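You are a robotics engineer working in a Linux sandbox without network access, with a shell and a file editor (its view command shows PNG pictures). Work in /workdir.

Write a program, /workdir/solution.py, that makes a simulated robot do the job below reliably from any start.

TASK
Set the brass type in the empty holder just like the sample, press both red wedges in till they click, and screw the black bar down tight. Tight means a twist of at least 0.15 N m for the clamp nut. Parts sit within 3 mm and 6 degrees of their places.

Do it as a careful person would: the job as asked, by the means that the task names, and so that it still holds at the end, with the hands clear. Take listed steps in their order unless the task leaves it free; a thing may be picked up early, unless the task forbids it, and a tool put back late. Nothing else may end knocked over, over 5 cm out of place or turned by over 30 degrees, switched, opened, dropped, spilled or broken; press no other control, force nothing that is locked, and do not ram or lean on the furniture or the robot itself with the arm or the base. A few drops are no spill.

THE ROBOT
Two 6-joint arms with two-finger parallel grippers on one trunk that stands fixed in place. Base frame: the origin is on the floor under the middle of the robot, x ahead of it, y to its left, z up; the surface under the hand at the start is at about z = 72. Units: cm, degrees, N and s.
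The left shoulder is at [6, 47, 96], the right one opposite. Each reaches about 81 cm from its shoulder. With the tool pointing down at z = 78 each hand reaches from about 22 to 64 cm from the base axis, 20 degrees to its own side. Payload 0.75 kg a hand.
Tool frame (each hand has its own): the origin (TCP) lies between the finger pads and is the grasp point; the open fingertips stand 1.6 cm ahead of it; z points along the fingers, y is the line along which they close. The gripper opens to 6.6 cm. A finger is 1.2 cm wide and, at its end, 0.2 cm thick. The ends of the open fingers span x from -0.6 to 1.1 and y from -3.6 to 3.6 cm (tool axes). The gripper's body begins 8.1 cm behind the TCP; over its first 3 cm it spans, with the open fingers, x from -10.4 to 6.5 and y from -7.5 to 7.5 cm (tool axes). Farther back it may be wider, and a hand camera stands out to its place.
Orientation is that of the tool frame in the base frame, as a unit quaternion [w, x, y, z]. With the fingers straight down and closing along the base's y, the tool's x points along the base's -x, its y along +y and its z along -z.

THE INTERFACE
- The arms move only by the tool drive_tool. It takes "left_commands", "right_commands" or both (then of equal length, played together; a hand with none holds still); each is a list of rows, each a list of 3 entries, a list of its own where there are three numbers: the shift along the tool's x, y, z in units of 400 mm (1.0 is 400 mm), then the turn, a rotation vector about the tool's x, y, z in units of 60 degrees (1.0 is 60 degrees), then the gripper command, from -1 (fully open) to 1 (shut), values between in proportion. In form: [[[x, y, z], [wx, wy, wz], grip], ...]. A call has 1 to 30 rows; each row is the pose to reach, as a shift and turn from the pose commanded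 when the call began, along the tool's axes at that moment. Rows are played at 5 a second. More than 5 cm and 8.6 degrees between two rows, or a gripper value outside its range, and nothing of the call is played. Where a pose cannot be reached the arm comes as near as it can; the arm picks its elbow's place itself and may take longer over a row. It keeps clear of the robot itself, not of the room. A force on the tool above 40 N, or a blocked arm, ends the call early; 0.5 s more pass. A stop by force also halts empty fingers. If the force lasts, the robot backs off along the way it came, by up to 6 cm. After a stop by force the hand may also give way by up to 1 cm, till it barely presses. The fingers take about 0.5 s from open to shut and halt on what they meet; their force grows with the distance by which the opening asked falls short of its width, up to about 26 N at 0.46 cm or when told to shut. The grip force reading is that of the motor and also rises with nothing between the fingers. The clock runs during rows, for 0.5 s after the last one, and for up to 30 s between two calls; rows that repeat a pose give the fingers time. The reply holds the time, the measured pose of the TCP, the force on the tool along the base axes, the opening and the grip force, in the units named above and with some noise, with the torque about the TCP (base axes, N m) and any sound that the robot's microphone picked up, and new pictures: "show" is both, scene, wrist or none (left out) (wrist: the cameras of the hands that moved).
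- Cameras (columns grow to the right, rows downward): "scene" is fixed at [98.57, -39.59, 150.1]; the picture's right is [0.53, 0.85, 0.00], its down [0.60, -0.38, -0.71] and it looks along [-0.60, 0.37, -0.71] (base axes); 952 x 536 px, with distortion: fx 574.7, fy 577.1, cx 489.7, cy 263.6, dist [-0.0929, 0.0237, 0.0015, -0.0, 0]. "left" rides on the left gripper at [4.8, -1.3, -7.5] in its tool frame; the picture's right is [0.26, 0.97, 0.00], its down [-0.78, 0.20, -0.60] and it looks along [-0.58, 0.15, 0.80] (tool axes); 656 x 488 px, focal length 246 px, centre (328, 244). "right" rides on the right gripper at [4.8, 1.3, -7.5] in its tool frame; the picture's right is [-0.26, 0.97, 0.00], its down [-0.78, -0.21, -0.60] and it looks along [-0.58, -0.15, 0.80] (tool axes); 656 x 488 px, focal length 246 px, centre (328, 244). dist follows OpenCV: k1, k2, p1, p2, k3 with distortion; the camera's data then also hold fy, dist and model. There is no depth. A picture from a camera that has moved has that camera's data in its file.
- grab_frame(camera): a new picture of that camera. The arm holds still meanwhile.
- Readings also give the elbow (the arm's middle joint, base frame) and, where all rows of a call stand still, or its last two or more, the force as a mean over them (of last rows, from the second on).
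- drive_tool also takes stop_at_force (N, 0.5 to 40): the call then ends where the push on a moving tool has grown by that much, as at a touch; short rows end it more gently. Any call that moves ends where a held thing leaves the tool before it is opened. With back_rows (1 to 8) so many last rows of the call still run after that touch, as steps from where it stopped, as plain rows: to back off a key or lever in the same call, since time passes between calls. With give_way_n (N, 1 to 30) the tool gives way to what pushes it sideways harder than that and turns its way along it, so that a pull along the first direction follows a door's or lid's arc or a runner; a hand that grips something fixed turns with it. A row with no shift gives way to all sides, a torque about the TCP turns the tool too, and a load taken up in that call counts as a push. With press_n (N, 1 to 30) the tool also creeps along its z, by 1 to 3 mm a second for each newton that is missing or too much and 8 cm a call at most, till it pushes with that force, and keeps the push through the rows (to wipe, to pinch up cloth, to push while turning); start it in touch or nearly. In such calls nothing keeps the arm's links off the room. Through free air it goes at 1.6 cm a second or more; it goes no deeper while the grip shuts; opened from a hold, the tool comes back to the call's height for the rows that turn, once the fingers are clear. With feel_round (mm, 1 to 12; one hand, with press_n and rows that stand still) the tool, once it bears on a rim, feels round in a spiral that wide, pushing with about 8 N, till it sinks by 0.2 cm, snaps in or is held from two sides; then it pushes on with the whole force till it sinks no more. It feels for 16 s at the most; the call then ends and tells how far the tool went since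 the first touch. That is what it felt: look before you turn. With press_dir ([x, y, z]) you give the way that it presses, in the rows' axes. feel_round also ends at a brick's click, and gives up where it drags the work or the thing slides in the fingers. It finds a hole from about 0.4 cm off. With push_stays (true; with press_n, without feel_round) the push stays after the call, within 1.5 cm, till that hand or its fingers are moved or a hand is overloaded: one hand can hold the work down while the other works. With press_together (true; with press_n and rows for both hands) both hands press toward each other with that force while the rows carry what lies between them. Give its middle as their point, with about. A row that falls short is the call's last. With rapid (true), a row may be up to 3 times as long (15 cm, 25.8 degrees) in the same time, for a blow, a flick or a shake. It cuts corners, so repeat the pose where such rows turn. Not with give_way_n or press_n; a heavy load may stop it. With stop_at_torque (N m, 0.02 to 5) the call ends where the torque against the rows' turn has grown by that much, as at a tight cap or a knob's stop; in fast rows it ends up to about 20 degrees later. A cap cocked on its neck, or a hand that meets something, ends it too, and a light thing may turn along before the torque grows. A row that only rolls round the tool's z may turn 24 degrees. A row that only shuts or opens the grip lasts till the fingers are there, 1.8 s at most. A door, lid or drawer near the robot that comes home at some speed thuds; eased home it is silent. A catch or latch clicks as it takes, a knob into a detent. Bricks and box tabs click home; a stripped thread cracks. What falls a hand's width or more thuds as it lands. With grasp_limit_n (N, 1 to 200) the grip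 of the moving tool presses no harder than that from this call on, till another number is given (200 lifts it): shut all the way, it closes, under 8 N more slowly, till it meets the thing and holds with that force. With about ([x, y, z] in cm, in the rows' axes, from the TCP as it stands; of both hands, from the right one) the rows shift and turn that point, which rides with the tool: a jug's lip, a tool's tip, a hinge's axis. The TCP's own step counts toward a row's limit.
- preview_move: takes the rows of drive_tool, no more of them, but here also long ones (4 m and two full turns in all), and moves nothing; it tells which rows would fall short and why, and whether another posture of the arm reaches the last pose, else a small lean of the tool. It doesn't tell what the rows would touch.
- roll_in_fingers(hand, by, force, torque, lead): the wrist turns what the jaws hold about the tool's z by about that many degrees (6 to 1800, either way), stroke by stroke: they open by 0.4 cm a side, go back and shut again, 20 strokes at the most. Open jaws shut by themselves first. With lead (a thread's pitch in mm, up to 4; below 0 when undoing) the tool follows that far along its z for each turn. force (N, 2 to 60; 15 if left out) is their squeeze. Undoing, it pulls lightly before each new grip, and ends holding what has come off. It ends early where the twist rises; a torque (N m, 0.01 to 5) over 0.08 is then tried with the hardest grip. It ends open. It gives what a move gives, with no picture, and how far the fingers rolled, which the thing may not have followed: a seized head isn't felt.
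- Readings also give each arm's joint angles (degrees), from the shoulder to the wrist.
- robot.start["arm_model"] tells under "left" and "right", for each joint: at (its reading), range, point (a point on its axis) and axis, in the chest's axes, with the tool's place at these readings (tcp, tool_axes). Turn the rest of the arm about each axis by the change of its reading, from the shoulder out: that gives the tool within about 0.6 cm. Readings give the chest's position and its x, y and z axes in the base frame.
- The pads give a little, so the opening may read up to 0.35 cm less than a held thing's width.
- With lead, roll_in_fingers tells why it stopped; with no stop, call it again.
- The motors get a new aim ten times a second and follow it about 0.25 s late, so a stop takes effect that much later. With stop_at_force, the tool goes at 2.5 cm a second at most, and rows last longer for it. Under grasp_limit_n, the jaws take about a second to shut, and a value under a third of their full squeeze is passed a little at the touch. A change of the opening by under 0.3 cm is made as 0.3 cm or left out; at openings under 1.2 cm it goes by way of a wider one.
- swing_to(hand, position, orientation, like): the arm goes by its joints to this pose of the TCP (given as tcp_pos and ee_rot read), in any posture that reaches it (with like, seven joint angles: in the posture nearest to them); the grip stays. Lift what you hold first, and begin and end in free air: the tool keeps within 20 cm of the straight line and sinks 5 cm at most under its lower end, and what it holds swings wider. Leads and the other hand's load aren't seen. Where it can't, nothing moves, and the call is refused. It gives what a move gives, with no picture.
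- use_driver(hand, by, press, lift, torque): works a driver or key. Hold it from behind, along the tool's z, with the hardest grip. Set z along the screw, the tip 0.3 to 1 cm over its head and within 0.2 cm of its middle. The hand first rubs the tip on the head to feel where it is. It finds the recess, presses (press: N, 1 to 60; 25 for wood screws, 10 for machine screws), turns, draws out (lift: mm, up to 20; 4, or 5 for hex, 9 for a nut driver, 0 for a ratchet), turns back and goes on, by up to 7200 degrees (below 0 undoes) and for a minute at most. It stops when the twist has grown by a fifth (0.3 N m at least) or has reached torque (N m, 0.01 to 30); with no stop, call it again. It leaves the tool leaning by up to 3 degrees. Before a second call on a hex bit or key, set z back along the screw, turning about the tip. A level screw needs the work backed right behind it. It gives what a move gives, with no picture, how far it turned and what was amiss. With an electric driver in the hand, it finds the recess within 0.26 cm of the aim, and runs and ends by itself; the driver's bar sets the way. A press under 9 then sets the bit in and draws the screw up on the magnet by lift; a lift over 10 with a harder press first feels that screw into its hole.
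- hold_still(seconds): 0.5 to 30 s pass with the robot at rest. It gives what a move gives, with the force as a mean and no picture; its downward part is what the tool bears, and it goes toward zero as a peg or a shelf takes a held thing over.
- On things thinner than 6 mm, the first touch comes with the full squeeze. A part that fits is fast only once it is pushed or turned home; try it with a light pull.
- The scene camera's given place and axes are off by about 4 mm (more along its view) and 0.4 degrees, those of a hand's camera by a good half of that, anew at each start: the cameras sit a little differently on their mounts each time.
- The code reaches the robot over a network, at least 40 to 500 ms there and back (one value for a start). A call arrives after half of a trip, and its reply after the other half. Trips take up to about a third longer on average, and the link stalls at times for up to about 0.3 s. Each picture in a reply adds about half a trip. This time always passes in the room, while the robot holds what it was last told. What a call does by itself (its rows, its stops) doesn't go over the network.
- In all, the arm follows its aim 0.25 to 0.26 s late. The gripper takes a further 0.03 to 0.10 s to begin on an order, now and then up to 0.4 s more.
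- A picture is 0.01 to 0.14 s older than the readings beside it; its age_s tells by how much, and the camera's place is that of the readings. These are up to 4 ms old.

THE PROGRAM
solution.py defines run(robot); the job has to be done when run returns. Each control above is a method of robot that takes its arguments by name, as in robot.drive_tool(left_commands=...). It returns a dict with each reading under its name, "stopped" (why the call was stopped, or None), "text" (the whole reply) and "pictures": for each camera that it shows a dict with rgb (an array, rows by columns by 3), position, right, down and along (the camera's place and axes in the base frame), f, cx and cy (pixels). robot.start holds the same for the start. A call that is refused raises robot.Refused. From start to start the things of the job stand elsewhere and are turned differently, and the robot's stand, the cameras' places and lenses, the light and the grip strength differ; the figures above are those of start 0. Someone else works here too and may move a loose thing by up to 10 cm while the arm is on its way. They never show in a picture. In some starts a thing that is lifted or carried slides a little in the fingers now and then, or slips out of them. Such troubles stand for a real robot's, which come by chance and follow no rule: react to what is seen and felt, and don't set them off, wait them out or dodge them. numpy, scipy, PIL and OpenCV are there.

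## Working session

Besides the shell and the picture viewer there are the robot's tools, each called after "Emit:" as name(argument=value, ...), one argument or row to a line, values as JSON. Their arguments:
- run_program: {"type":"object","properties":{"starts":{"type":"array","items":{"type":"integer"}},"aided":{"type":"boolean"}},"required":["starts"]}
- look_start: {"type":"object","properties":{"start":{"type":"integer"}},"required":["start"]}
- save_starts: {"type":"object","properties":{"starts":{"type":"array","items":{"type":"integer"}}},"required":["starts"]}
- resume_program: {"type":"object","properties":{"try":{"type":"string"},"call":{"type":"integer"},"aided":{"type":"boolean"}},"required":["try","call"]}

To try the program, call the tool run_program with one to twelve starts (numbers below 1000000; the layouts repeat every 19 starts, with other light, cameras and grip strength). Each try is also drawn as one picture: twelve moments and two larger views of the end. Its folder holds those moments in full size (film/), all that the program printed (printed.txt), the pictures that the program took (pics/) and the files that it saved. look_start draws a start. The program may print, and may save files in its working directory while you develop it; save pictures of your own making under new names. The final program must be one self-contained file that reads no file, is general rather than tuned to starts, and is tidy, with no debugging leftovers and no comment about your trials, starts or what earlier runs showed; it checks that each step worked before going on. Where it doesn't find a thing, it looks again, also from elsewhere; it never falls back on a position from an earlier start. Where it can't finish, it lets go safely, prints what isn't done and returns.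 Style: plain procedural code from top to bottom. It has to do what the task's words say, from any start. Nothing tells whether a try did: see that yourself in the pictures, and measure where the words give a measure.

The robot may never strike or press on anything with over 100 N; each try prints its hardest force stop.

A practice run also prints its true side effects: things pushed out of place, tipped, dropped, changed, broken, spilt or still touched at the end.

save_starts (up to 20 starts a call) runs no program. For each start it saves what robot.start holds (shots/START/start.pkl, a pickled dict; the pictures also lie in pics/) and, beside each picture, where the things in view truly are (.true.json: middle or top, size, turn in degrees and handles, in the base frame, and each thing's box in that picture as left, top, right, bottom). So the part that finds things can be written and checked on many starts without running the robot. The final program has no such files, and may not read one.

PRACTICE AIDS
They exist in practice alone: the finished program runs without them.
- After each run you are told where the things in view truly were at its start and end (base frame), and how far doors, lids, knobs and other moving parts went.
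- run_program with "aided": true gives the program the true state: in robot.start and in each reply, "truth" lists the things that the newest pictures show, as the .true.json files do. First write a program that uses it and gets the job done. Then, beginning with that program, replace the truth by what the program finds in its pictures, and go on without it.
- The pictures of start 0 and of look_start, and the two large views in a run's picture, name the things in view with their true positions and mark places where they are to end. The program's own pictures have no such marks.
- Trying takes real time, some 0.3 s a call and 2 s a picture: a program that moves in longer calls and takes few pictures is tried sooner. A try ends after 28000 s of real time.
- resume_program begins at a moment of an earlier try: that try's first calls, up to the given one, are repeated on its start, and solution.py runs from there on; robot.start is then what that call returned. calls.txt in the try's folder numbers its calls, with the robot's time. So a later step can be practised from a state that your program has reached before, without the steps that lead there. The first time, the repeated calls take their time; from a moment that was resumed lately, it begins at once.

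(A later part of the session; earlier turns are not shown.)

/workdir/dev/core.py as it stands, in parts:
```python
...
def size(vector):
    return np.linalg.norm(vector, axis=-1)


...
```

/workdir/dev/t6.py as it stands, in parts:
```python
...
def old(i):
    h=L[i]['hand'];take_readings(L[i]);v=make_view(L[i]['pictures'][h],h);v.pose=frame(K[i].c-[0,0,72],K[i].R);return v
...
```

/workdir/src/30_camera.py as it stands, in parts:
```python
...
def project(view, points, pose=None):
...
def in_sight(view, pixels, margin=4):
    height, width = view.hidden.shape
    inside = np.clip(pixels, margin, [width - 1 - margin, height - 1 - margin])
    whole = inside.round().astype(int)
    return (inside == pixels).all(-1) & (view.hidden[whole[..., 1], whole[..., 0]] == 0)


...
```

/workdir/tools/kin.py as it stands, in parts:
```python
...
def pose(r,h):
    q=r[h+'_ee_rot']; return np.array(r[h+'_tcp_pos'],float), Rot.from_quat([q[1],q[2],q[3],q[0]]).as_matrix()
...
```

```bash
cd /workdir && cat src/30_camera.py src/40_calibrate.py
```

```text
# ---------------------------------------------------------------- cameras and edges

MOUNT = {"left": frame((4.765, -1.275, -7.44), Rotation.from_matrix(
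             np.transpose([[.2553, .9669, 0], [-.7757, .2047, -.597], [-.577, .1525, .8024]])).as_matrix()),
         "right": frame((4.765, 1.275, -7.44), Rotation.from_matrix(
             np.transpose([[-.2553, .9669, 0], [-.7757, -.2047, -.597], [-.577, -.1525, .8024]])).as_matrix())}
# A finger's cross-sections: height along the tool, its span in x, and its span outward from the opening.
FINGER = np.array([[1.75, -.35, .8, -.1, .2], [-2.7, -.8, 1.65, .3, 1.75], [-3.9, -1, 2.4, .4, 2.4],
                   [-4.7, -1.1, 2.65, .5, 2.7], [-5.7, -1.2, 2.55, .5, 2.7], [-7, -1.2, 2.1, .5, 2.7]])


def finger_corners(opening, side):
    return np.array([[(x, side * (y + opening / 2), z) for x, y in ((x0, y0), (x1, y0), (x1, y1), (x0, y1))]
                     for z, x0, x1, y0, y1 in FINGER])


def make_view(picture, hand=None):
    view = Record(hand=hand, image=picture["rgb"].astype(np.float32), dist=picture.get("dist"),
                  focal=np.array([picture["f"], picture.get("fy", picture["f"])]),
                  centre=np.array([picture["cx"], picture["cy"]]) - .5)
    view.hidden = np.zeros(view.image.shape[:2], np.uint8)
    if hand is None:
        axes = np.transpose([picture["right"], picture["down"], picture["along"]])
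        view.pose = frame(picture["position"], Rotation.from_matrix(axes).as_matrix())
        return view
    view.joints, view.opening = state.joints[hand], state.opening[hand]
    view.pose = state.model.arms[hand].mount
    for side in (-1, 1):
        rings = project(view, finger_corners(view.opening, side)).clip(-3000, 3000).astype(np.int32)
        for pair in zip(rings, rings[1:]):
            cv2.fillConvexPoly(view.hidden, cv2.convexHull(np.vstack(pair)), 1)
    view.hidden = cv2.dilate(view.hidden, np.ones((9, 9), np.uint8))
    view.pose = tool_pose(hand, view.joints) @ view.pose
    return view


def snap(hand):
    play(hand, [state.aim[hand]], show="wrist")
    return make_view(state.reply["pictures"][hand], hand)


def project(view, points, pose=None):
    pose = view.pose if pose is None else pose
    seen = (points - pose[:3, 3]) @ pose[:3, :3]
    flat = seen[..., :2] / np.maximum(seen[..., 2:], .05)
    if view.dist is not None:
        k1, k2, p1, p2, _ = view.dist
        x, y = flat[..., :1], flat[..., 1:]
        r2 = np.minimum(x * x + y * y, 3)
        flat = flat * (1 + k1 * r2 + k2 * r2 * r2) + np.concatenate(
            [2 * p1 * x * y + p2 * (r2 + 2 * x * x), p1 * (r2 + 2 * y * y) + 2 * p2 * x * y], -1)
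    return flat * view.focal + view.centre


def sample(image, pixels):
    pixels = np.asarray(pixels, np.float32)
    return cv2.remap(image, pixels[..., 0], pixels[..., 1], cv2.INTER_LINEAR)


def in_sight(view, pixels, margin=4):
    height, width = view.hidden.shape
    inside = np.clip(pixels, margin, [width - 1 - margin, height - 1 - margin])
    whole = inside.round().astype(int)
    return (inside == pixels).all(-1) & (view.hidden[whole[..., 1], whole[..., 0]] == 0)


def on_plane(pose, rays, height=0.):
    rays = rays @ pose[:3, :3].T
    return pose[:3, 3] + rays * (height - pose[2, 3]) / rays[..., 2:]


def box(pose, low, high):
    """A solid box: the pose of its middle and its half sizes."""
    return pose @ frame(np.add(low, high) / 2), np.subtract(high, low) / 2


def behind(eye, points, boxes, margin=-.01):
    """Which points are hidden from the eye by any of the boxes."""
    hidden = np.zeros(len(points), bool)
    for pose, half in boxes:
        start = (eye - pose[:3, 3]) @ pose[:3, :3]
        ray = (points - eye) @ pose[:3, :3] + 1e-9
        a, b = (-half - margin - start) / ray, (half + margin - start) / ray
        enter, leave = np.minimum(a, b).max(1), np.maximum(a, b).min(1)
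        hidden |= (enter < leave) & (enter < 1) & (leave > 0)
    return hidden


def edge_points(corners, colour, spacing=.25, closed=True):
    """Rows of point, direction and the colour that grows toward the left, along a line of corners."""
    corners = np.array(corners, float)
    rows = []
    for a, b in list(zip(corners, np.roll(corners, -1, 0)))[:None if closed else -1]:
        count = max(1, int(size(b - a) / spacing))
        for share in (np.arange(count) + .5) / count:
            rows.append([*(a + share * (b - a)), *((b - a) / size(b - a)), *colour])
    return np.array(rows)


def rectangle(x0, x1, y0, y1, z):
    return [(x0, y0, z), (x1, y0, z), (x1, y1, z), (x0, y1, z)]


STEP, LINE, ANY = 0, 1, 2


def find_edges(view, pose, edges, reach):
    """Searches across each edge. Gives its pixel, the normal there and the strength found."""
    points = carry(pose, edges[:, :3])
    pixels = project(view, points)
    along = project(view, points + .01 * edges[:, 3:6] @ pose[:3, :3].T) - pixels
    along /= size(along)[:, None] + 1e-9
    normal = along[:, ::-1] * [1, -1]
    offsets = np.arange(-reach - 1.5, reach + 1.6, .5)
    line = pixels[:, None] + offsets[None, :, None] * normal[:, None]
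    colours = sum(sample(view.image, line + side * along[:, None]) for side in (-1.5, -.5, .5, 1.5)) / 4
    profile = (colours * edges[:, None, 6:9]).sum(-1)
    kind = edges[:, 9:]
    strength = np.select([kind == STEP, kind == LINE],
                         [profile[:, 4:] - profile[:, :-4], profile[:, 4:] + profile[:, :-4] - 2 * profile[:, 2:-2]],
                         size((colours[:, 4:] - colours[:, :-4]) * edges[:, None, 6:9]))
    offsets = offsets[2:-2]
    inner = strength[:, 1:-1]
    peaks = (inner >= strength[:, :-2]) & (inner >= strength[:, 2:])
    best = (peaks * np.sqrt(inner.clip(0)) * np.exp(-.5 * (offsets[1:-1] / reach)**2)).argmax(1) + 1
    a, b, c = (strength[np.arange(len(best)), best + i] for i in (-1, 0, 1))
    found = pixels + (offsets[best] + .25 * np.clip((a - c) / (a - 2 * b + c - 1e-6), -2, 2))[:, None] * normal
    return found, normal, np.where((b >= a) & (b >= c) & in_sight(view, found), b, 0)


def prism_edges(outline, low, high, eye, colour, creases=True, spacing=.12):
    """The edges of an upright convex prism that show from the eye: its outline and, if asked, its creases."""
    outline = np.array(outline, float)[:, :2]
    count = len(outline)
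    ahead = np.roll(outline, -1, 0) - outline
    sides = (eye[0] - outline[:, 0]) * ahead[:, 1] - (eye[1] - outline[:, 1]) * ahead[:, 0] > 0
    edges = []
    for i in range(count):
        a, b = outline[i], outline[(i + 1) % count]
        for start, end, left, right in (((*a, high), (*b, high), eye[2] > high, sides[i]),
                                        ((*a, low), (*b, low), sides[i], eye[2] < low),
                                        ((*a, low), (*a, high), sides[i - 1], sides[i])):
            if left != right:
                edges.append(edge_points([start, end] if left else [end, start], (*colour, STEP), spacing, False))
            elif left and creases and (count == 4 or start[2] == end[2]):
                edges.append(edge_points([start, end], (.5, .5, .2, ANY), spacing, False))
    return np.vstack(edges)


# ---------------------------------------------------------------- finding the holder, calibrating the arms

TABLE_HEIGHT = 72.
HOLDER_X, HOLDER_Y, RIM, FLOOR = 4.8, 12.03, 1.82, 1.2
ROW_X, CHANNEL_HALF, CHANNEL_END = 2.54, 1.46, 6.96
STUD_Y, STUD_RADIUS, STUD_TOP = 10.5, .3, 4.3
MAP_SCALE = 5
MAP = np.stack(np.meshgrid(np.arange(-26, 26, 1 / MAP_SCALE), np.arange(-55, 60, 1 / MAP_SCALE), 0.,
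                           indexing="ij"), -1)[:, :, 0]
# Spreads of what is unknown: the holder's place, the scene camera, and for each arm the joint
# offsets, the joints' flex, the camera's mount and the shoulder.
SPREAD = np.r_[3, 3, .2, .05, .05, 3, .5, .5, .6, .4, .4, .4,
               np.tile(np.r_[[3] * 6, .01, .1, .2, 1, 1, 1, [.15] * 3, [.3] * 3, [.1] * 3, [.15] * 3], 2)]
POSE_NOISE = np.array([.06, .06, .05, .2, .2, .2])


def holder_boxes(pose=np.eye(4)):
    inner, outer = ROW_X - CHANNEL_HALF, ROW_X + CHANNEL_HALF
    spans = [((-HOLDER_X, -HOLDER_Y, 0), (HOLDER_X, HOLDER_Y, FLOOR)), ((-inner, -HOLDER_Y, 0), (inner, HOLDER_Y, RIM))]
    for side in (-1, 1):
        x0, x1 = sorted((side * outer, side * HOLDER_X))
        y0, y1 = sorted((side * CHANNEL_END, side * HOLDER_Y))
        spans += [((x0, -HOLDER_Y, 0), (x1, HOLDER_Y, RIM)), ((-HOLDER_X, y0, 0), (HOLDER_X, y1, RIM)),
                  ((-STUD_RADIUS, side * STUD_Y - STUD_RADIUS, 0), (STUD_RADIUS, side * STUD_Y + STUD_RADIUS, STUD_TOP))]
    return [box(pose, *span) for span in spans]


def holder_edges(eye):
    """The holder's outline, its channels and the red marks, as they show from the eye."""
    edges = [edge_points(rectangle(-HOLDER_X, HOLDER_X, -HOLDER_Y, HOLDER_Y, RIM), (1, 0, 0, STEP))]
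    for x in (-ROW_X, ROW_X):
        top, bottom = (rectangle(x - CHANNEL_HALF, x + CHANNEL_HALF, -CHANNEL_END, CHANNEL_END, z) for z in (RIM, FLOOR))
        facing = [eye[1] + CHANNEL_END, x + CHANNEL_HALF - eye[0], CHANNEL_END - eye[1], eye[0] - x + CHANNEL_HALF]
        for i, ahead in enumerate(facing):
            pair = [i, (i + 1) % 4]
            if ahead * (RIM - FLOOR) / (eye[2] - RIM)**2 > .012:
                edges.append(edge_points(np.array(top)[pair], (-1, 0, 0, STEP), closed=False))
                if i != 2:
                    edges.append(edge_points(np.array(bottom)[pair], (1, 0, 0, STEP), closed=False))
            elif ahead < 0 and i != 2:
                edges.append(edge_points(np.array(top)[pair], (1, 0, 0, LINE), closed=False))
        edges.append(edge_points(np.roll(rectangle(x - 1, x + 1, 5.4, 6.9, FLOOR), 1, 0), (1, -1, 0, STEP), closed=False))
    return np.vstack(edges)


def build_model(values):
    site = inverse(nudged(state.site, values[:6]))
    model = Record(scene=site @ nudged(state.scene_given, values[6:12]), arms={})
    for hand, own in zip(HANDS, values[12:].reshape(2, -1)):
        model.arms[hand] = Record(offset=own[:6], flex=own[6:12], mount=nudged(MOUNT[hand], own[12:18]),
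                                  shoulder=site @ nudged(SHOULDER[hand], own[18:24]))
    return model


def spot_holder(scene):
    """The holder's pose in the base frame: a bright plate with two red marks at one end."""
    x, y = np.meshgrid(np.arange(-7, 7.1, .25), np.arange(-14, 14.1, .25), indexing="ij")
    plate = ((abs(x) < HOLDER_X) & (abs(y) < HOLDER_Y)).astype(np.float32)
    marks = cv2.GaussianBlur(((abs(abs(x) - ROW_X) < 1) & (abs(y - 6.15) < .75)).astype(np.float32), (0, 0), 1.5)
    grid = np.stack(np.meshgrid(np.arange(-35, 35, .25), np.arange(-50, 50, .25), RIM - .3, indexing="ij"), -1)[:, :, 0]
    best = (0, None)
    for yaw in range(-24, 25, 3):
        around = shift(50, 0, TABLE_HEIGHT) @ turn(2, yaw)
        colours = sample(scene.image, project(scene, carry(around, grid)))
        score = cv2.matchTemplate(colours.min(-1).clip(0, 130), plate, cv2.TM_CCOEFF_NORMED).clip(0)
        score *= cv2.matchTemplate((colours[..., 0] - colours[..., 2] - 15).clip(0), marks, cv2.TM_CCOEFF_NORMED).clip(0)**.5
        i, j = np.unravel_index(score.argmax(), score.shape)
        if score[i, j] > best[0]:
            best = (score[i, j], around @ shift(*grid[i + x.shape[0] // 2, j + x.shape[1] // 2, :2]))
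    return best


def table_texture(view):
    """The table's paint as seen from above, and where it shows."""
    pixels = project(view, MAP)
    red, green, blue = cv2.split(sample(cv2.GaussianBlur(view.image, (0, 0), 1.3) if view.hand else view.image, pixels))
    eye = view.pose[:3, 3]
    shows = in_sight(view, pixels) & (blue > red - 2) & (red < 150) & (blue > green - 5) & (size(MAP - eye) < 3.2 * eye[2])
    shows = cv2.erode(shows.astype(np.float32), np.ones((3, 3)))
    paint = np.log(blue + 25) - .6 * np.log(red + 25)
    fine, coarse = (cv2.GaussianBlur(paint * shows, (0, 0), s) / (cv2.GaussianBlur(shows, (0, 0), s) + 1e-3) for s in (.7, 4))
    return (fine - coarse) * shows, shows


def match_texture(view, reference, reach, half=12):
    """Pairs of table points: where the view puts a patch of paint, and where the scene camera does."""
    paint, shows = table_texture(view)
    cover = cv2.blur(shows * reference[1], (2 * half + 1,) * 2)
    edge, pairs = half + reach, []
    for i, j in itertools.product(range(edge, paint.shape[0] - edge, 8), range(edge, paint.shape[1] - edge, 8)):
        patch = paint[i - half:i + half + 1, j - half:j + half + 1]
        if cover[i, j] < .6 or patch.std() < .01:
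            continue
        score = cv2.matchTemplate(reference[0][i - edge:i + edge + 1, j - edge:j + edge + 1], patch, cv2.TM_CCORR_NORMED)
        a, b = np.unravel_index(score.argmax(), score.shape)
        if score[a, b] > .5 and 0 < min(a, b) and max(a, b) < 2 * reach:
            step = [index - reach + .5 * (low - high) / (low - 2 * score[a, b] + high - 1e-9)
                    for index, (low, _, high) in ((a, score[a - 1:a + 2, b]), (b, score[a, b - 1:b + 2]))]
            pairs.append((MAP[i, j], MAP[i, j] + np.r_[step, 0] / MAP_SCALE))
    return np.reshape(pairs, (-1, 2, 3))


def sight_camera(view, rounds, others=()):
    """Moves a view's pose to fit the table's paint and the holder's edges, and keeps that evidence."""
    scene = state.scene
    reference = table_texture(scene)
    for paint_reach, edge_reach in rounds:
        pairs = match_texture(view, reference, paint_reach) if paint_reach else np.zeros((0, 2, 3))
        rays, scene_rays = carry(inverse(view.pose), pairs[:, 0]), carry(inverse(scene.pose), pairs[:, 1])
        edges = holder_edges(view.pose[:3, 3])
        edges = edges[~behind(view.pose[:3, 3], edges[:, :3], holder_boxes() + list(others))]
        found, normal, strength = find_edges(view, np.eye(4), edges, max(edge_reach, 1))
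        good = (strength > 10) & (edge_reach > 0)

        def misses(step):
            pose = nudged(view.pose, step[:6])
            paint = on_plane(pose, rays) - on_plane(nudged(scene.pose, step[6:]), scene_rays)
            across = ((project(view, edges[good, :3], pose) - found[good]) * normal[good]).sum(1)
            return np.r_[paint[:, :2].ravel() / .07, across / .4]

        for tolerance in (16, 8, 4, 2, 1, 1, 1)[0 if paint_reach > 6 else 2:]:
            miss, slope = slopes(misses, 12)
            weight = .25 / (1 + (miss / tolerance)**2)
            info, pull = slope.T @ (slope * weight[:, None]), slope.T @ (weight * miss)
            step = -np.linalg.solve(info[:6, :6] + np.diag([2, 2, 2, 1, 1, 1]), pull[:6])
            view.pose = nudged(view.pose, step)
    agreeing = int((abs(miss) < 2).sum())
    if agreeing < 40 or agreeing < .5 * len(miss):
        return False
    noise = np.zeros((12, 12))
    if view.hand:
        swing = np.eye(6)
        swing[:3, 3:] = np.radians(np.cross(np.eye(3), -10 * view.pose[:3, 2])).T
        noise[:6, :6] = swing @ np.diag(POSE_NOISE**2) @ swing.T
    blur = np.linalg.inv(np.eye(12) + info @ noise)
    state.evidence.append(Record(hand=view.hand, joints=getattr(view, "joints", None), pose=view.pose, scene=scene.pose,
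                                 info=blur @ info, pull=blur @ (pull + info[:, :6] @ step)))
    return True


def calibrate():
    """Fits the arms' errors, the cameras' errors and the holder's place to all the evidence."""
    evidence = state.evidence
    seen, scenes = np.array([e.pose for e in evidence]), np.array([e.scene for e in evidence])
    info, pull = np.array([e.info for e in evidence]), np.array([e.pull for e in evidence])

    def misses(step):
        model = build_model(state.values + step * SPREAD)
        poses = np.tile(model.scene, (len(evidence), 1, 1))
        for hand in HANDS:
            own = [i for i, e in enumerate(evidence) if e.hand == hand]
            if own:
                poses[own] = tool_pose(hand, np.array([evidence[i].joints for i in own]), model) @ model.arms[hand].mount
        return np.hstack([gap(seen, poses), gap(scenes, model.scene)])

    for softness in (1e6, 100, 30):
        miss, slope = slopes(misses, len(SPREAD))
        strain = np.einsum("nij,nj->ni", info, miss)
        weight = 1 / (1 + (strain * miss).sum(1) / softness)
        normal = np.einsum("n,nia,nib->ab", weight, slope, info @ slope) + np.eye(len(SPREAD))
        push = np.einsum("n,nia,ni->a", weight, slope, strain + pull) + state.values / SPREAD
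        state.values = state.values - np.linalg.solve(normal, push) * SPREAD
    state.model = build_model(state.values)
    state.scene.pose = state.model.scene
    return miss


def begin(robot):
    vars(state).clear()
    state.robot, state.evidence = robot, []
    state.joints, state.opening, state.aim = {}, {}, {}
    state.load, state.asked = dict.fromkeys(HANDS, 0.), dict.fromkeys(HANDS, FULL_OPENING)
    take_readings(robot.start)
    state.scene = make_view(robot.start["pictures"]["scene"])
    state.scene_given = state.scene.pose
    score, state.site = spot_holder(state.scene)
    state.values = np.zeros(len(SPREAD))
    state.model = build_model(state.values)
    state.scene.pose = state.model.scene
    sight_camera(state.scene, ((0, 4), (0, 2), (0, 2)))
    calibrate()
    return score
```

```bash
cd /workdir && cat dev/harness.py dev/e1.py dev/lg.py dev/t6.py dev/t10.py dev/mock.py build.py
```

```text
# ================= dev harness
import pickle, time, traceback, os, sys
LOG = []
class Spy:
    def __init__(self, robot):
        self.r = robot; self.start = robot.start; self.Refused = robot.Refused; self.n = 0; self.tag = ''
    def __getattr__(self, name):
        def call(**kw):
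            r = getattr(self.r, name)(**kw); self.n += 1
            e = {k: v for k, v in r.items() if k != 'pictures'}
            e['pictures'] = {c: {k: (cv2.imencode('.png', v, [cv2.IMWRITE_PNG_COMPRESSION, 1])[1] if k == 'rgb' else v) for k, v in p.items()} for c, p in (r.get('pictures') or {}).items()}
            e.update(name=name, n=self.n, tag=self.tag, kw={k: v for k, v in kw.items() if not k.endswith('commands')},
                     moved=[k[:-9] for k in kw if k.endswith('commands')], rows=max([len(v) for k, v in kw.items() if k.endswith('commands')] + [0]),
                     aim0=dict(state.aim), values=state.values.copy(), load=dict(state.load), asked=dict(state.asked))
            if LOG: LOG[-1]['aim'] = dict(state.aim)
            LOG.append(e); return r
        return call
def say(*a):
    with open('say.txt', 'a') as f: print('%4d %6.1f' % (state.robot.n, state.reply['clock']), *[np.round(x, 2) if isinstance(x, (np.ndarray, float)) else x for x in a], file=f)
def dump():
    if LOG: LOG[-1]['aim'] = dict(state.aim)
    keep = {k: v for k, v in vars(state).items() if k not in ('robot',)}
    pickle.dump((LOG, keep), open('log.pkl', 'wb'))
def checkpoint(name):
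    keep = {k: v for k, v in vars(state).items() if k not in ('robot',)}
    pickle.dump(keep, open('cp_%s.pkl' % name, 'wb')); say('checkpoint', name)
def restore(robot, path):
    vars(state).update(pickle.load(open(path, 'rb'))); state.robot = robot; take_readings(robot.start)
def run(robot):
    np.set_printoptions(linewidth=200, suppress=True)
    try: main(Spy(robot))
    except Exception:
        print(traceback.format_exc()[-900:])
    finally: dump()
def hand_axes(azimuth, tilt, roll):
    return turn(2, azimuth) @ turn(1, -tilt) @ turn(1, 180) @ turn(2, roll)
def view_joints(hand, target, dist, rng, n=3000):
    T = hand_axes(rng.uniform(-180, 180, n), rng.uniform(0, 42, n), rng.uniform(-180, 180, n))
    ray = state.model.arms[hand].mount[:3, :3] @ np.array([0, -.5, 1]); ray /= size(ray)
    local = state.model.arms[hand].mount[:3, 3] + ray * dist
    T[:, :3, 3] = target - T[:, :3, :3] @ local
    q = joints_for(hand, T); ok = (joint_room(q) > 4) & ((T[:, :3, :3] @ ray)[:, 2] < -.9) & (q[:, 4] < 112)
    ok &= (q[:, 2] > 22)
    return q[ok]
def high_move(hand, q):
    q0 = state.joints[hand]; Q = np.linspace(q0, q, 12); T = tool_pose(hand, Q)
    body = np.array([[0, 0, 1.8], [-11.4, 0, -10], [6.5, 7.5, -8], [6.5, -7.5, -8], [-4, 7.5, -8], [-4, -7.5, -8]])
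    for k in range(1, 11):
        while carry(tool_pose(hand, Q[k]), body)[:, 2].min() < 8.: Q[k, 1] -= .5
    follow(hand, Q[1:], speed=22., rest=2)
def main(robot):
    begin(robot); rng = np.random.default_rng(1)
    for h in HANDS:
        reset_aim(h)
        v = make_view(robot.start['pictures'][h], h); say(h, sight_camera(v, ((22, 0), (5, 0), (3, 3))))
    calibrate()
    for h, ys in (('right', (-5, -30, -15, -28, -8, 0, -20, -10)), ('left', (5, 35, 20, 30, 10, 0, 22, 8))):
        if h == 'right': high_move('left', np.array([10, -30, 110, 0, 90, 0.]))
        else: high_move('right', np.array([10, -30, 110, 0, 90, 0.]))
        for i, y in enumerate(ys):
            robot.tag = 'view'
            Q = view_joints(h, [(0, -8, -10, 0, 4, -2, -6, -8)[i], y, 0], 24 if i < 4 else 20, rng)
            if not len(Q): continue
            q = Q[np.argsort(abs(Q - state.joints[h]).max(1))[int(len(Q) * .4)]]
            high_move(h, q); say('move err', state.joints[h] - q)
            v = snap(h); p0 = v.pose; ok = sight_camera(v, ((8, 0), (3, 3), (3, 2))); say(h, ok, gap(p0, v.pose)); calibrate()
            robot.tag = 'fine'
            T = tool_pose(h, state.joints[h])
            for k in range(2):
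                T = nudged(T, np.r_[rng.normal(0, .25, 3), rng.normal(0, .5, 3)]); n = robot.n
                e = settle(h, T); say('settle', robot.n - n, e, gap(T, tool_pose(h, state.joints[h])))
            robot.tag = 'line'
            T = shift(0, 0, -1) @ T; follow(h, [joints_for(h, T)], speed=3.); say('down', gap(T, tool_pose(h, state.joints[h])))
    say(state.values[:12]); say(state.values[12:36]); say(state.values[36:])
import sys,pickle,time; sys.path[:0]=['/workdir/dev','/workdir/tools']
from core import *; import core
from common import save
np.set_printoptions(linewidth=200,suppress=True,precision=2)
def openlog(d):
    L,S=pickle.load(open(f'/workdir/runs/{d}/log.pkl','rb'));vars(state).update(S)
    for e in L:
        if 'left_tcp_pos' in e: take_readings(e);e['q']=dict(state.joints)
    return L
def viewof(e,h=None,model=True):
    h=h or [c for c in e['pictures'] if c!='scene'][0];p=dict(e['pictures'][h]);p['rgb']=cv2.imdecode(p['rgb'],1)
    if h=='scene':
        v=make_view(p);v.pose=state.model.scene;return v
    take_readings(e);state.load=dict(e['load']);return make_view(p,h)
from lg import *
import kin
L=pickle.load(open('/workdir/runs/004_start0/log.pkl','rb'));K=pickle.load(open('/workdir/v/cams4b.pkl','rb'))
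state.model=Record(arms={h:Record(mount=MOUNT[h],shoulder=np.eye(4),offset=0,flex=0) for h in HANDS});state.load=dict.fromkeys(HANDS,0);state.joints={};state.opening={}
def old(i):
    h=L[i]['hand'];take_readings(L[i]);v=make_view(L[i]['pictures'][h],h);v.pose=frame(K[i].c-[0,0,72],K[i].R);return v
def drawfit(v,pose,edges,found=None,ok=None,sc=4,n=110):
    uv=project(v,carry(pose,edges[:,:3]));c=(uv.min(0)+uv.max(0))/2;M=np.array([[sc,0,n*sc/2-sc*c[0]],[0,sc,n*sc/2-sc*c[1]]]);im=cv2.warpAffine(v.image,M,(n*sc,n*sc),flags=cv2.INTER_CUBIC).clip(0,255).astype(np.uint8)
    for u in uv@M[:,:2].T+M[:,2]: cv2.circle(im,tuple(u.round().astype(int)),1,(0,255,0),-1)
    return im
def model(w,g,eye):
    hf,d,ht,D=g;Y=(.5,.5,-1)
    E=np.vstack([prism_edges(rectangle(-w/2,w/2,-D,D,0),0,hf,eye,Y),prism_edges(rectangle(-w/2,w/2,-d,d,0),hf,ht,eye,Y)])
    return E,[box(np.eye(4),(-w/2,-D,0),(w/2,D,hf)),box(np.eye(4),(-w/2,-d,0),(w/2,d,ht))]
TY=[(21,'S',2.0,50.9,22.5,-107),(22,'K',2.1,48.8,33,175),(23,'M',2.4,43.2,33.4,43),(24,'W',2.7,38.1,25.3,-77),(25,'A',2.3,37.9,35.3,-175),(26,'P',1.9,40,40.9,-3),(27,'*',2.5,59.9,33.1,-96),(28,'E',1.8,57.2,16.9,-118),(7,'E',1.8,43.9,7.5,-46),(8,'E',1.8,43.9,7.5,-46),(9,'R',2.2,39.3,-3.6,-93),(44,'*',2.5,45.6,-8.7,-139)]
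if __name__=='__main__':
  ims=[]
  for i,n,w,x,y,yaw in TY:
    v=old(i);P=shift(x,y,0)@turn(2,yaw);E,B=model(w,(.7,1,3.2,1.4),carry(inverse(P),v.pose[:3,3]));ims.append(drawfit(v,P,E[~behind(carry(inverse(P),v.pose[:3,3]),E[:,:3],B)],n=120,sc=3))
  save('/workdir/v/m.png',np.vstack([np.hstack(ims[i:i+4]) for i in range(0,12,4)]))
from t6 import *
from scipy.optimize import minimize
def circ(x,y,r,n=20): a=np.arange(n)*2*np.pi/n;return np.c_[x+r*np.cos(a),y+r*np.sin(a),0*a]
def pfit(model,p0,views,reaches=(5,4,3,2,2),show=None):
    names=list(p0);x=np.array([p0[n] for n in names]+[0.]*3*len(views),float);m=len(names);x0=x.copy()
    P=lambda x:Record(**dict(zip(names,x)))
    for reach in reaches:
        O=[]
        for k,v in enumerate(views):
            T=frame(x[m+3*k:m+3*k+3]);p=P(x);E=model(p,v.pose[:3,3],p);f,nr,s=find_edges(v,T,E,reach);O.append((s>6,f,nr,p))
        def res(dx):
            X=x+dx;return np.concatenate([((project(v,model(P(X),v.pose[:3,3],p)[:,:3]+X[m+3*k:m+3*k+3])-f)*nr).sum(1)[ok] for k,(v,(ok,f,nr,p)) in enumerate(zip(views,O))])
        for it in range(3):
            r,J=slopes(res,len(x));w=1/(1+(r/(.2*reach))**2);pr=np.r_[[.5]*m,[1500]*3*len(views)]
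            x=x-np.linalg.solve(J.T@(J*w[:,None])+np.diag(pr),J.T@(w*r)+pr*(x-x0))
    print(len(r),np.median(abs(r)).round(2),{n:round(float(a),3) for n,a in zip(names,x)});return P(x)
def seg(a,b,c,n):
    a=np.array(a,float);b=np.array(b,float);t=(np.arange(n)+.5)[:,None]/n;return np.c_[a+(b-a)*t,np.tile((b-a)/size(b-a),(n,1)),np.tile(c,(n,1))]
def ring(x,y,z,r,c,n=24):
    a=np.arange(n)*2*np.pi/n;return np.c_[x+r*np.cos(a),y+r*np.sin(a),z+0*a,-np.sin(a),np.cos(a),0*a,np.tile(c,(n,1))]
def tf(T,E): return np.c_[carry(T,E[:,:3]),E[:,3:6]@T[:3,:3].T,E[:,6:]]
A=(.6,.6,.6,ANY)
def bar(p,eye,p0):
    R=rectangle(-p.l,p.l,-p.w,p.w,p.t);E=[seg(R[i],R[(i+1)%4],A,40 if i%2==0 else 8) for i in range(4)]
    E+=[ring(s*p.h,0,p.t,p.rh,(-.3,-.3,-.3,STEP)) for s in (-1,1)]+[ring(0,0,p.kt,p.kr,A)]
    return tf(shift(p.x,p.y,0)@turn(2,p.yaw),np.vstack(E))
def studs(p,eye,p0):
    E=[]
    for s in (-1,1):
        c=np.array([p.x,p.y+s*p.sy,0]);d=eye-c;d[2]=0;n=np.cross([0,0,1],d/size(d))
        E+=[seg(c+k*p.r*n+[0,0,2.2],c+k*p.r*n+[0,0,3.9],A,8) for k in (-1,1)]
    return np.vstack(E)
if __name__=='__main__':
    V=[old(i) for i in (46,47,49,50,51)]
    p=pfit(bar,dict(x=43.15,y=-33.45,yaw=-87,l=11.4,w=1.35,t=.5,h=10.5,rh=.35,kt=2.4,kr=.7),V)
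    ims=[drawfit(v,np.eye(4),bar(p,0,p)[-72:-48] if k in(0,2) else bar(p,0,p)[-24:],n=80,sc=4) for k,v in enumerate(V)]
    V2=[old(i) for i in (3,4,5,43,53,44,47,29,9)]
    def patch(v,P,n=80,sc=4): return drawfit(v,np.eye(4),np.array([P,np.add(P,[0,0,-2.48])]),n=n,sc=sc)
    for v in V2:
        for s in (-1,1):
            P=np.array([51.3+.03,-.15+s*10.5+.0,4.3])
            if in_sight(v,project(v,P[None]),20)[0] and size(P-v.pose[:3,3])<17: ims.append(patch(v,P))
    for i in (47,49,50,51):
        v=old(i)
        for s in (-1,1):
            P=np.array([53.8,-29.1+s*10.5,4.3])
            if in_sight(v,project(v,P[None]),10)[0] and size(P-v.pose[:3,3])<22: ims.append(patch(v,P))
    while len(ims)%5: ims.append(ims[0]*0)
    save('/workdir/v/m.png',np.vstack([np.hstack(ims[i:i+5]) for i in range(0,len(ims),5)]))
"""kinematic mock robot: catches crashes before a real run"""
import sys,importlib.util,numpy as np,pickle,os
def mock(M,start):
    sys.path.insert(0,'/workdir/tools');from common import load
    r0=load(start)
    class R:
        class Refused(Exception): pass
        def __init__(s):
            s.start=r0;s.t=0;s.w={h:6.6 for h in M.HANDS}
            s.T={h:M.frame(r0[h+'_tcp_pos'],M.Rotation.from_quat(np.roll(r0[h+'_ee_rot'],-1)).as_matrix()) for h in M.HANDS}
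        def reply(s,show=()):
            r=dict(r0);r.update(stopped=None,text='',clock=s.t,pictures={h:r0['pictures'][h] for h in show})
            for h in M.HANDS:
                q=M.arm_angles(M.inverse(M.SHOULDER[h])@s.T[h]);assert np.isfinite(q).all()
                q=q+M.SAG*M.weight_torques(h,q);T=M.SHOULDER[h]@M.arm_chain(q)[2]
                r[h+'_tcp_pos']=T[:3,3].round(2).tolist();r[h+'_ee_rot']=np.roll(M.Rotation.from_matrix(T[:3,:3]).as_quat(),1).round(3).tolist()
                r[h+'_joint angles']=np.insert(q*M.JOINT_SIGN[h],2,0).round(1).tolist();r[h+'_width']=s.w[h];r[h+'_mean force']=[0,0,0]
            return r
        def swing_to(s,hand,position,orientation):
            s.T[hand]=M.frame(position,M.Rotation.from_quat(np.roll(orientation,-1)).as_matrix());s.t+=1;return s.reply()
        def hold_still(s,seconds): s.t+=seconds;return s.reply()
        def grab_frame(s,camera): return dict(stopped=None,text='',pictures={camera:r0['pictures'][camera]})
        def drive_tool(s,show='none',**kw):
            hs=[h for h in M.HANDS if h+'_commands' in kw]
            for h in hs:
                rows=kw[h+'_commands'];assert 1<=len(rows)<=30;last=np.eye(4)
                for p,w,g in rows:
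                    T=M.nudged(np.eye(4),np.r_[np.array(p)*40,np.array(w)*60]);d=M.gap(last,T);assert M.size(d[:3])<=5 and M.size(d[3:])<=8.6 and -1<=g<=1,(d,g);last=T
                s.T[h]=s.T[h]@T;s.w[h]=3.3*(1-g)
            s.t+=.2*len(rows)+.6;return s.reply({'none':[],'wrist':hs,'scene':['scene'],'both':hs+['scene']}[show])
    return R()
if __name__=='__main__':
    spec=importlib.util.spec_from_file_location('sol','/workdir/solution.py');M=importlib.util.module_from_spec(spec);sys.modules['sol']=M;spec.loader.exec_module(M)
    os.makedirs('/tmp/mock',exist_ok=True);os.chdir('/tmp/mock');open('say.txt','w');M.run(mock(M,int(sys.argv[1])));print(open('say.txt').read()[-600:])
import sys,glob
parts=sorted(glob.glob('/workdir/src/*.py'))
text=''.join(open(p).read() for p in parts)
open('/workdir/dev/core.py','w').write(text)
for extra in sys.argv[1:]: text+='\n'+open(extra).read()
if len(sys.argv)>1: open('/workdir/solution.py','w').write(text)
```

View /workdir/v/m.png

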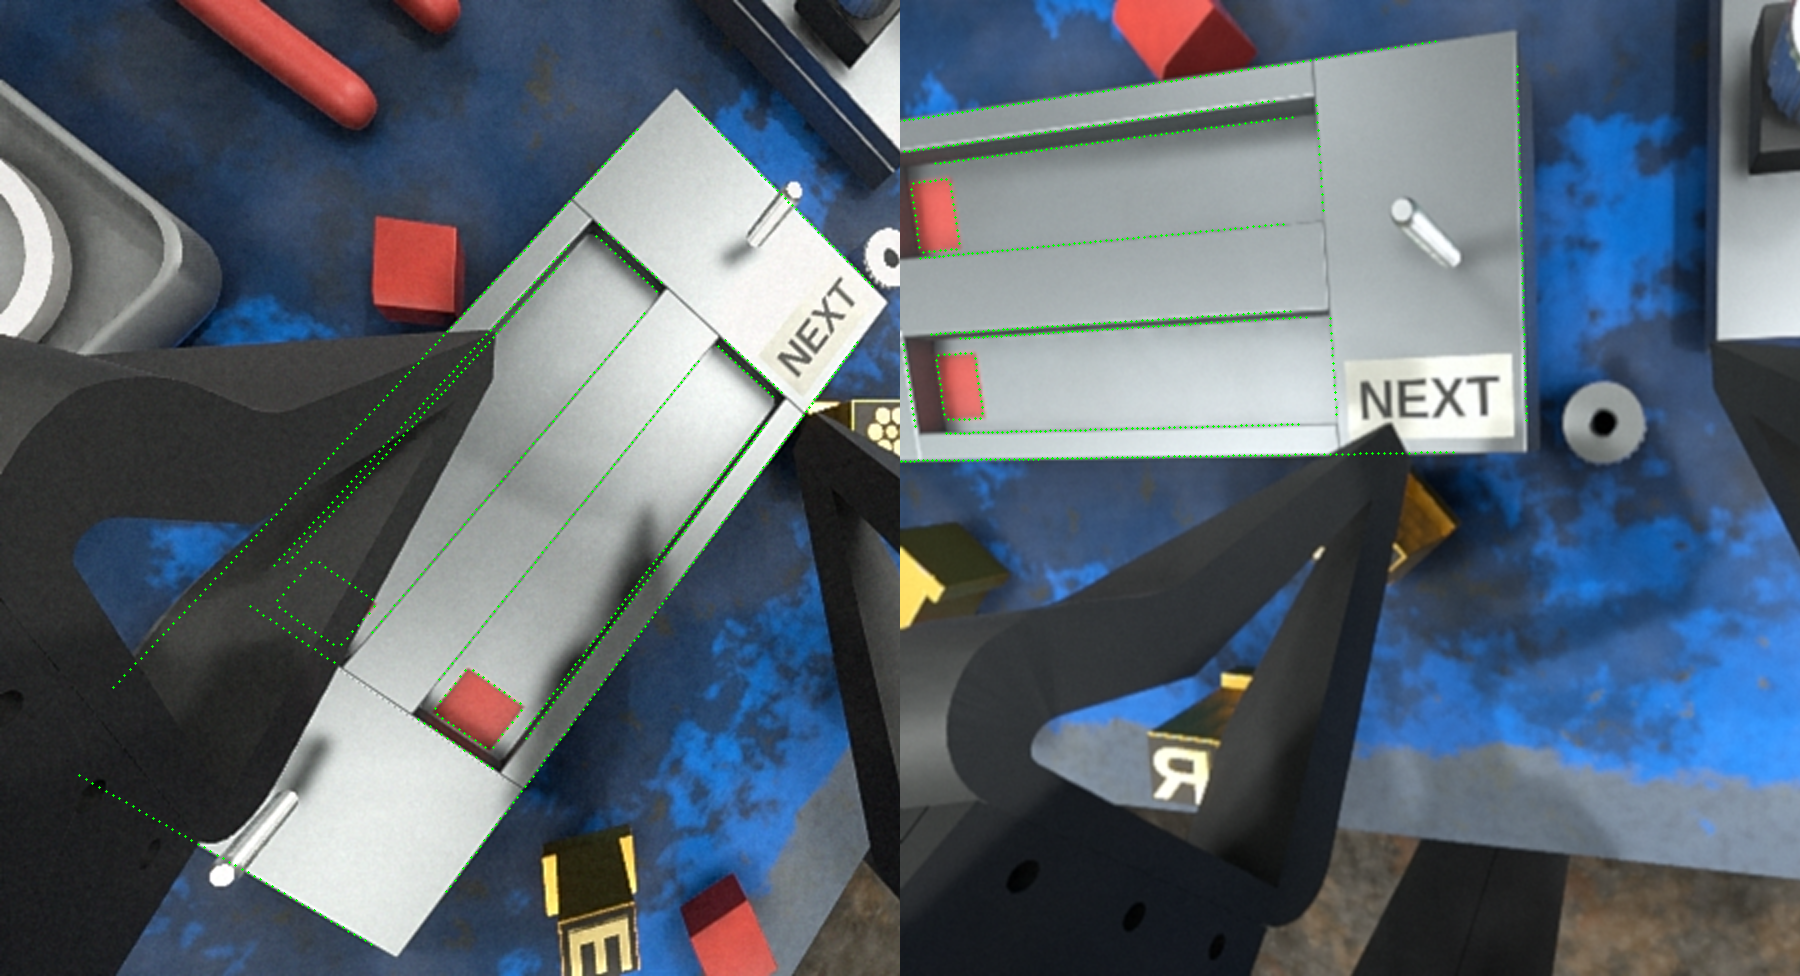

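View /workdir/start0/pics/000_scene.png

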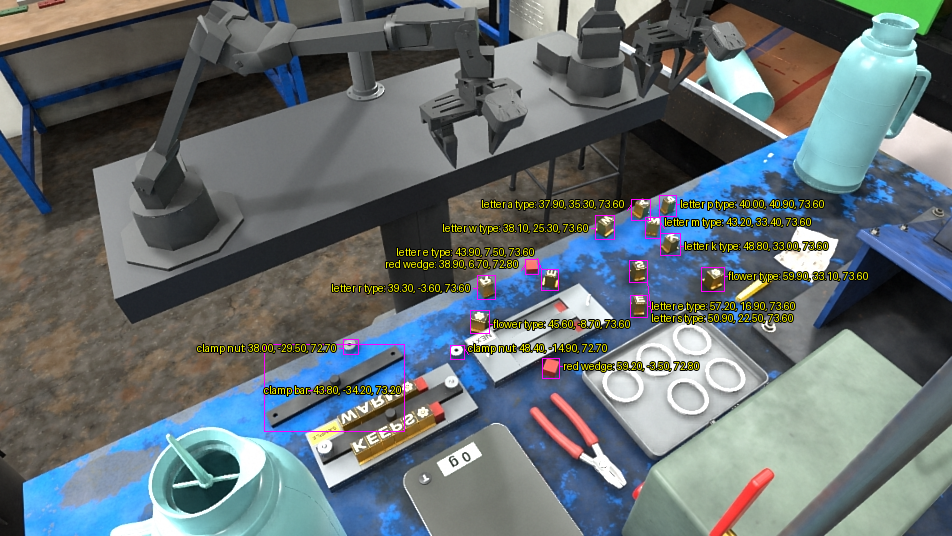

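```bash
cd /workdir && cat tools/common.py | head -60; cat shots/0/pics/*scene*.true.json | head -c 5000; ls shots/0 shots/0/pics
```

```text
import pickle, json, numpy as np, cv2
def load(s):
    return pickle.load(open(f'/workdir/shots/{s}/start.pkl','rb'))
def truth(s):
    out={}
    for c in ('scene','left','right'):
        for t in json.load(open(f'/workdir/shots/{s}/pics/000_{c}.true.json'))['things']:
            out[(t['name'],tuple(t['centre']))]=t
    return list(out.values())
def proj(p,P):
    P=np.asarray(P,float); d=P-np.asarray(p['position'])
    x=d@np.asarray(p['right']);y=d@np.asarray(p['down']);z=d@np.asarray(p['along'])
    x=x/z;y=y/z
    if 'dist' in p:
        k1,k2,p1,p2,k3=p['dist'];r2=x*x+y*y
        s=1+k1*r2+k2*r2*r2+k3*r2**3
        x,y=x*s+2*p1*x*y+p2*(r2+2*x*x),y*s+p1*(r2+2*y*y)+2*p2*x*y
    return np.stack([p['cx']+p['f']*x,p['cy']+p.get('fy',p['f'])*y],-1)
def ortho(p,x0,x1,y0,y1,z,s):
    xs=np.arange(x0,x1,1/s);ys=np.arange(y0,y1,1/s)
    X,Y=np.meshgrid(xs,ys,indexing='ij')
    uv=proj(p,np.stack([X,Y,np.full_like(X,z)],-1)).astype(np.float32)
    return cv2.remap(p['rgb'],uv[...,0],uv[...,1],cv2.INTER_CUBIC)
def save(n,im): cv2.imwrite(n,im[...,::-1] if im.ndim==3 else im)
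{"time_s": 0.0, "things": [{"name": "letter k type", "centre": [48.8, 33.0, 73.6], "size": [2.1, 2.8, 3.3], "yaw": 175.0, "tilt": 0, "foot_top_z": [72.0, 75.3], "box": [660, 233, 680, 255]}, {"name": "letter e type", "centre": [43.9, 7.5, 73.6], "size": [1.8, 2.8, 3.3], "yaw": -46.0, "tilt": 0, "foot_top_z": [72.0, 75.3], "box": [541, 269, 558, 290]}, {"name": "letter e type", "centre": [57.2, 16.9, 73.6], "size": [1.8, 2.8, 3.3], "yaw": -118.0, "tilt": 0, "foot_top_z": [72.0, 75.3], "box": [630, 295, 647, 317]}, {"name": "letter p type", "centre": [40.0, 40.9, 73.6], "size": [1.9, 2.8, 3.3], "yaw": -3.0, "tilt": 0, "foot_top_z": [72.0, 75.3], "box": [659, 195, 676, 216]}, {"name": "letter s type", "centre": [50.9, 22.5, 73.6], "size": [2.0, 2.8, 3.3], "yaw": -107.0, "tilt": 0, "foot_top_z": [72.0, 75.3], "box": [629, 260, 647, 282]}, {"name": "flower type", "centre": [59.9, 33.1, 73.6], "size": [2.5, 2.8, 3.3], "yaw": -96.0, "tilt": 0, "foot_top_z": [72.0, 75.3], "box": [701, 267, 724, 291]}, {"name": "letter w type", "centre": [38.1, 25.3, 73.6], "size": [2.7, 2.8, 3.3], "yaw": -77.0, "tilt": 0, "foot_top_z": [72.0, 75.3], "box": [595, 215, 614, 239]}, {"name": "letter a type", "centre": [37.9, 35.3, 73.6], "size": [2.3, 2.8, 3.3], "yaw": -175.0, "tilt": 0, "foot_top_z": [72.0, 75.3], "box": [631, 199, 650, 220]}, {"name": "letter r type", "centre": [39.3, -3.6, 73.6], "size": [2.2, 2.8, 3.3], "yaw": -93.0, "tilt": 0, "foot_top_z": [72.0, 75.3], "box": [477, 275, 495, 299]}, {"name": "letter m type", "centre": [43.2, 33.4, 73.6], "size": [2.4, 2.8, 3.3], "yaw": 43.0, "tilt": 0, "foot_top_z": [72.0, 75.3], "box": [645, 217, 660, 238]}, {"name": "flower type", "centre": [45.6, -8.7, 73.6], "size": [2.5, 2.8, 3.3], "yaw": -139.0, "tilt": 0, "foot_top_z": [72.0, 75.3], "box":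 [470, 310, 489, 333]}, {"name": "clamp bar", "centre": [43.8, -34.2, 73.2], "size": [22.8, 2.7, 2.4], "yaw": -87.0, "tilt": 0, "foot_top_z": [72.0, 74.4], "box": [264, 344, 404, 431]}, {"name": "red wedge", "centre": [59.2, -3.5, 72.8], "size": [1.6, 2.1, 2.4], "yaw": 127.0, "tilt": 90, "foot_top_z": [72.0, 73.6], "box": [542, 358, 559, 378]}, {"name": "clamp nut", "centre": [48.4, -14.9, 72.7], "size": [2.2, 2.2, 1.3], "yaw": 118.0, "tilt": 0, "foot_top_z": [72.0, 73.3], "box": [450, 345, 464, 359]}, {"name": "red wedge", "centre": [38.9, 6.7, 72.8], "size": [1.6, 2.1, 2.4], "yaw": -28.0, "tilt": 90, "foot_top_z": [72.0, 73.6], "box": [525, 259, 538, 274]}, {"name": "clamp nut", "centre": [38.0, -29.5, 72.7], "size": [2.2, 2.2, 1.3], "yaw": -86.0, "tilt": 0, "foot_top_z": [72.0, 73.3], "box": [343, 339, 358, 354]}]}shots/0:
pics
start.pkl

shots/0/pics:
000_left.json
000_left.png
000_left.true.json
000_right.json
000_right.png
000_right.true.json
000_scene.json
000_scene.png
000_scene.true.json
```

```bash
cd /workdir/dev && python t10.py && ls -la /workdir/v/m.png
```

```text
676 0.21 {'x': 43.063, 'y': -33.573, 'yaw': -87.333, 'l': 11.393, 'w': 1.335, 't': 0.895, 'h': 10.219, 'rh': 0.336, 'kt': 2.317, 'kr': 0.698}
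-rw-r--r-- 1 agent agent 1447772 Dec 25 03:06 /workdir/v/m.png
```

View /workdir/v/m.png

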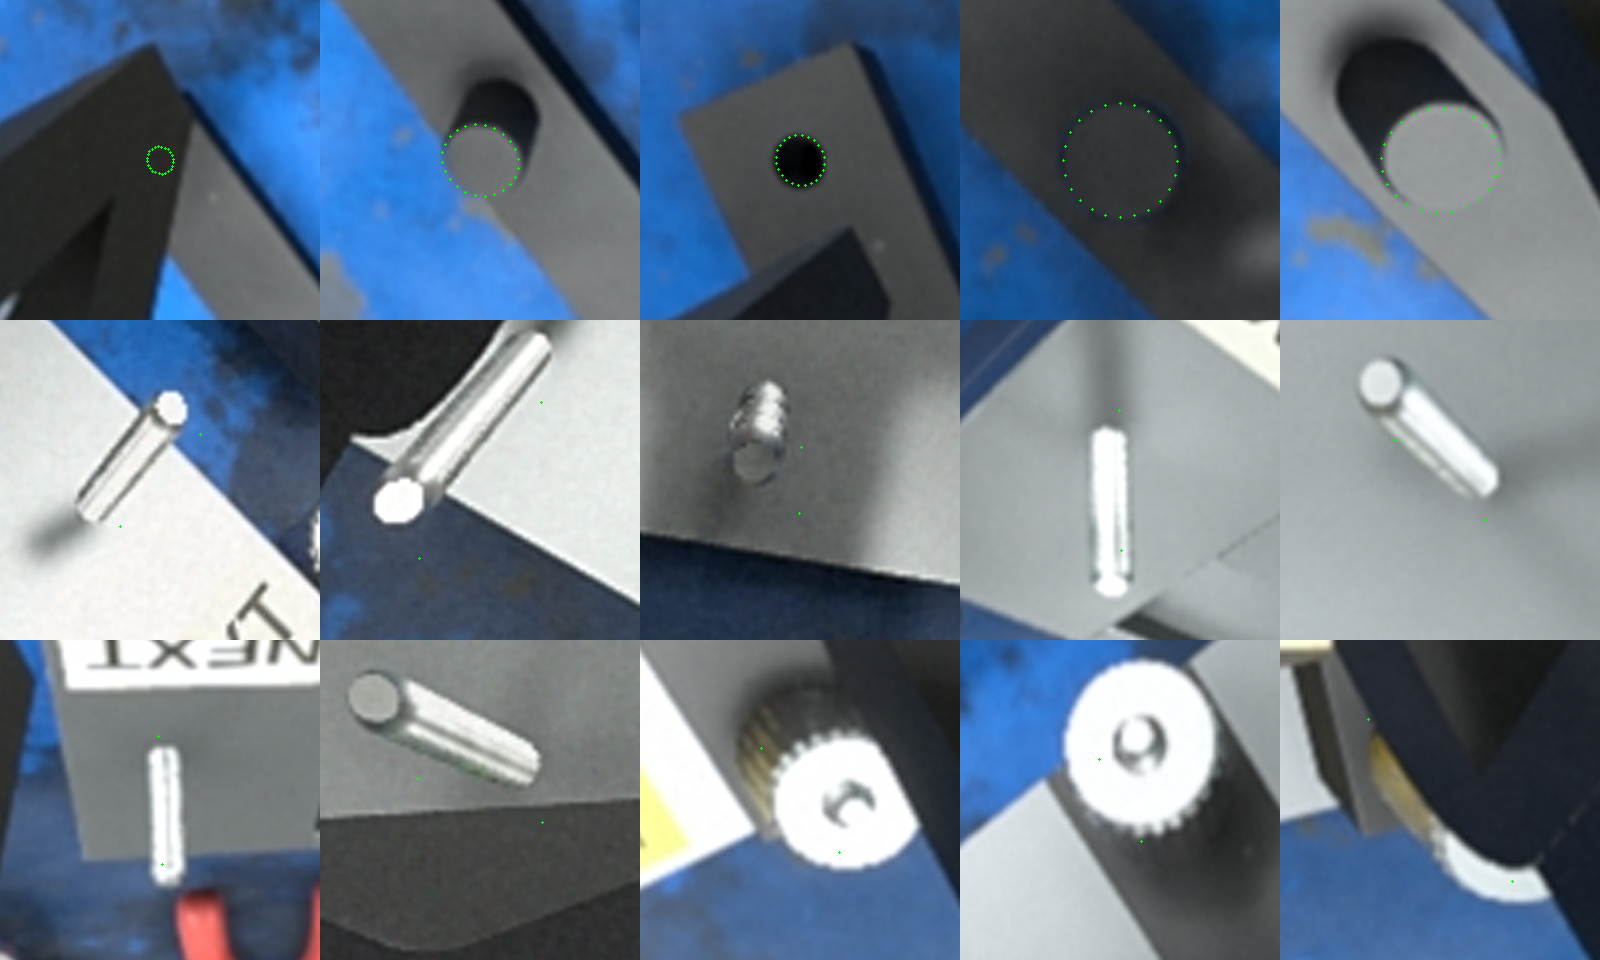

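```bash
cd /workdir/dev && cat > t11.py <<'E'
from t10 import *
from scipy.optimize import least_squares
V2=[old(i) for i in (3,4,5,43,53,44,47,29,9)]
T=[]
for v in V2:
    for s in (-1,1):
        P=np.array([51.3+.03,-.15+s*10.5+.0,4.3])
        if in_sight(v,project(v,P[None]),20)[0] and size(P-v.pose[:3,3])<17:
            uv=project(v,np.array([P,P-[0,0,2.48]]));T.append((v,s,uv.mean(0)))
tips=[(170,408),(398,502),(755,461),(1111,584),(1380,383),(168,872),(373,697)]
bases=[(92,510),(535,350),(768,395),(1108,440),(1480,480),(163,757),(520,765)]
def src(k,p): o=np.array([(k%5)*320,(1+k//5)*320]);return T[k][2]+(np.array(p)-o-160)/4
def res(x): return np.concatenate([np.r_[project(T[k][0],np.array([x[0],x[1]+T[k][1]*x[2],x[3]]))-src(k,tips[k]),project(T[k][0],np.array([x[0],x[1]+T[k][1]*x[2],1.82]))-src(k,bases[k])] for k in range(7)])
r=least_squares(res,[51.3,-.15,10.2,4.5]);print(r.x,r.fun.reshape(-1,4),[t[1] for t in T])
E
python t11.py
```

```text
[51.85 -0.32 10.2   4.42] [[ 0.62 -0.13 -0.04 -0.44]
 [ 0.7  -0.56 -0.82 -0.46]
 [ 0.89  0.18  0.12  1.94]
 [-1.85 -1.39 -1.04 -1.62]
 [-1.34 -0.69 -1.69 -0.91]
 [ 0.54  2.45  0.51 -1.76]
 [ 1.17  0.29 -0.31 -0.46]] [-1, 1, 1, -1, -1, -1, 1]
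```

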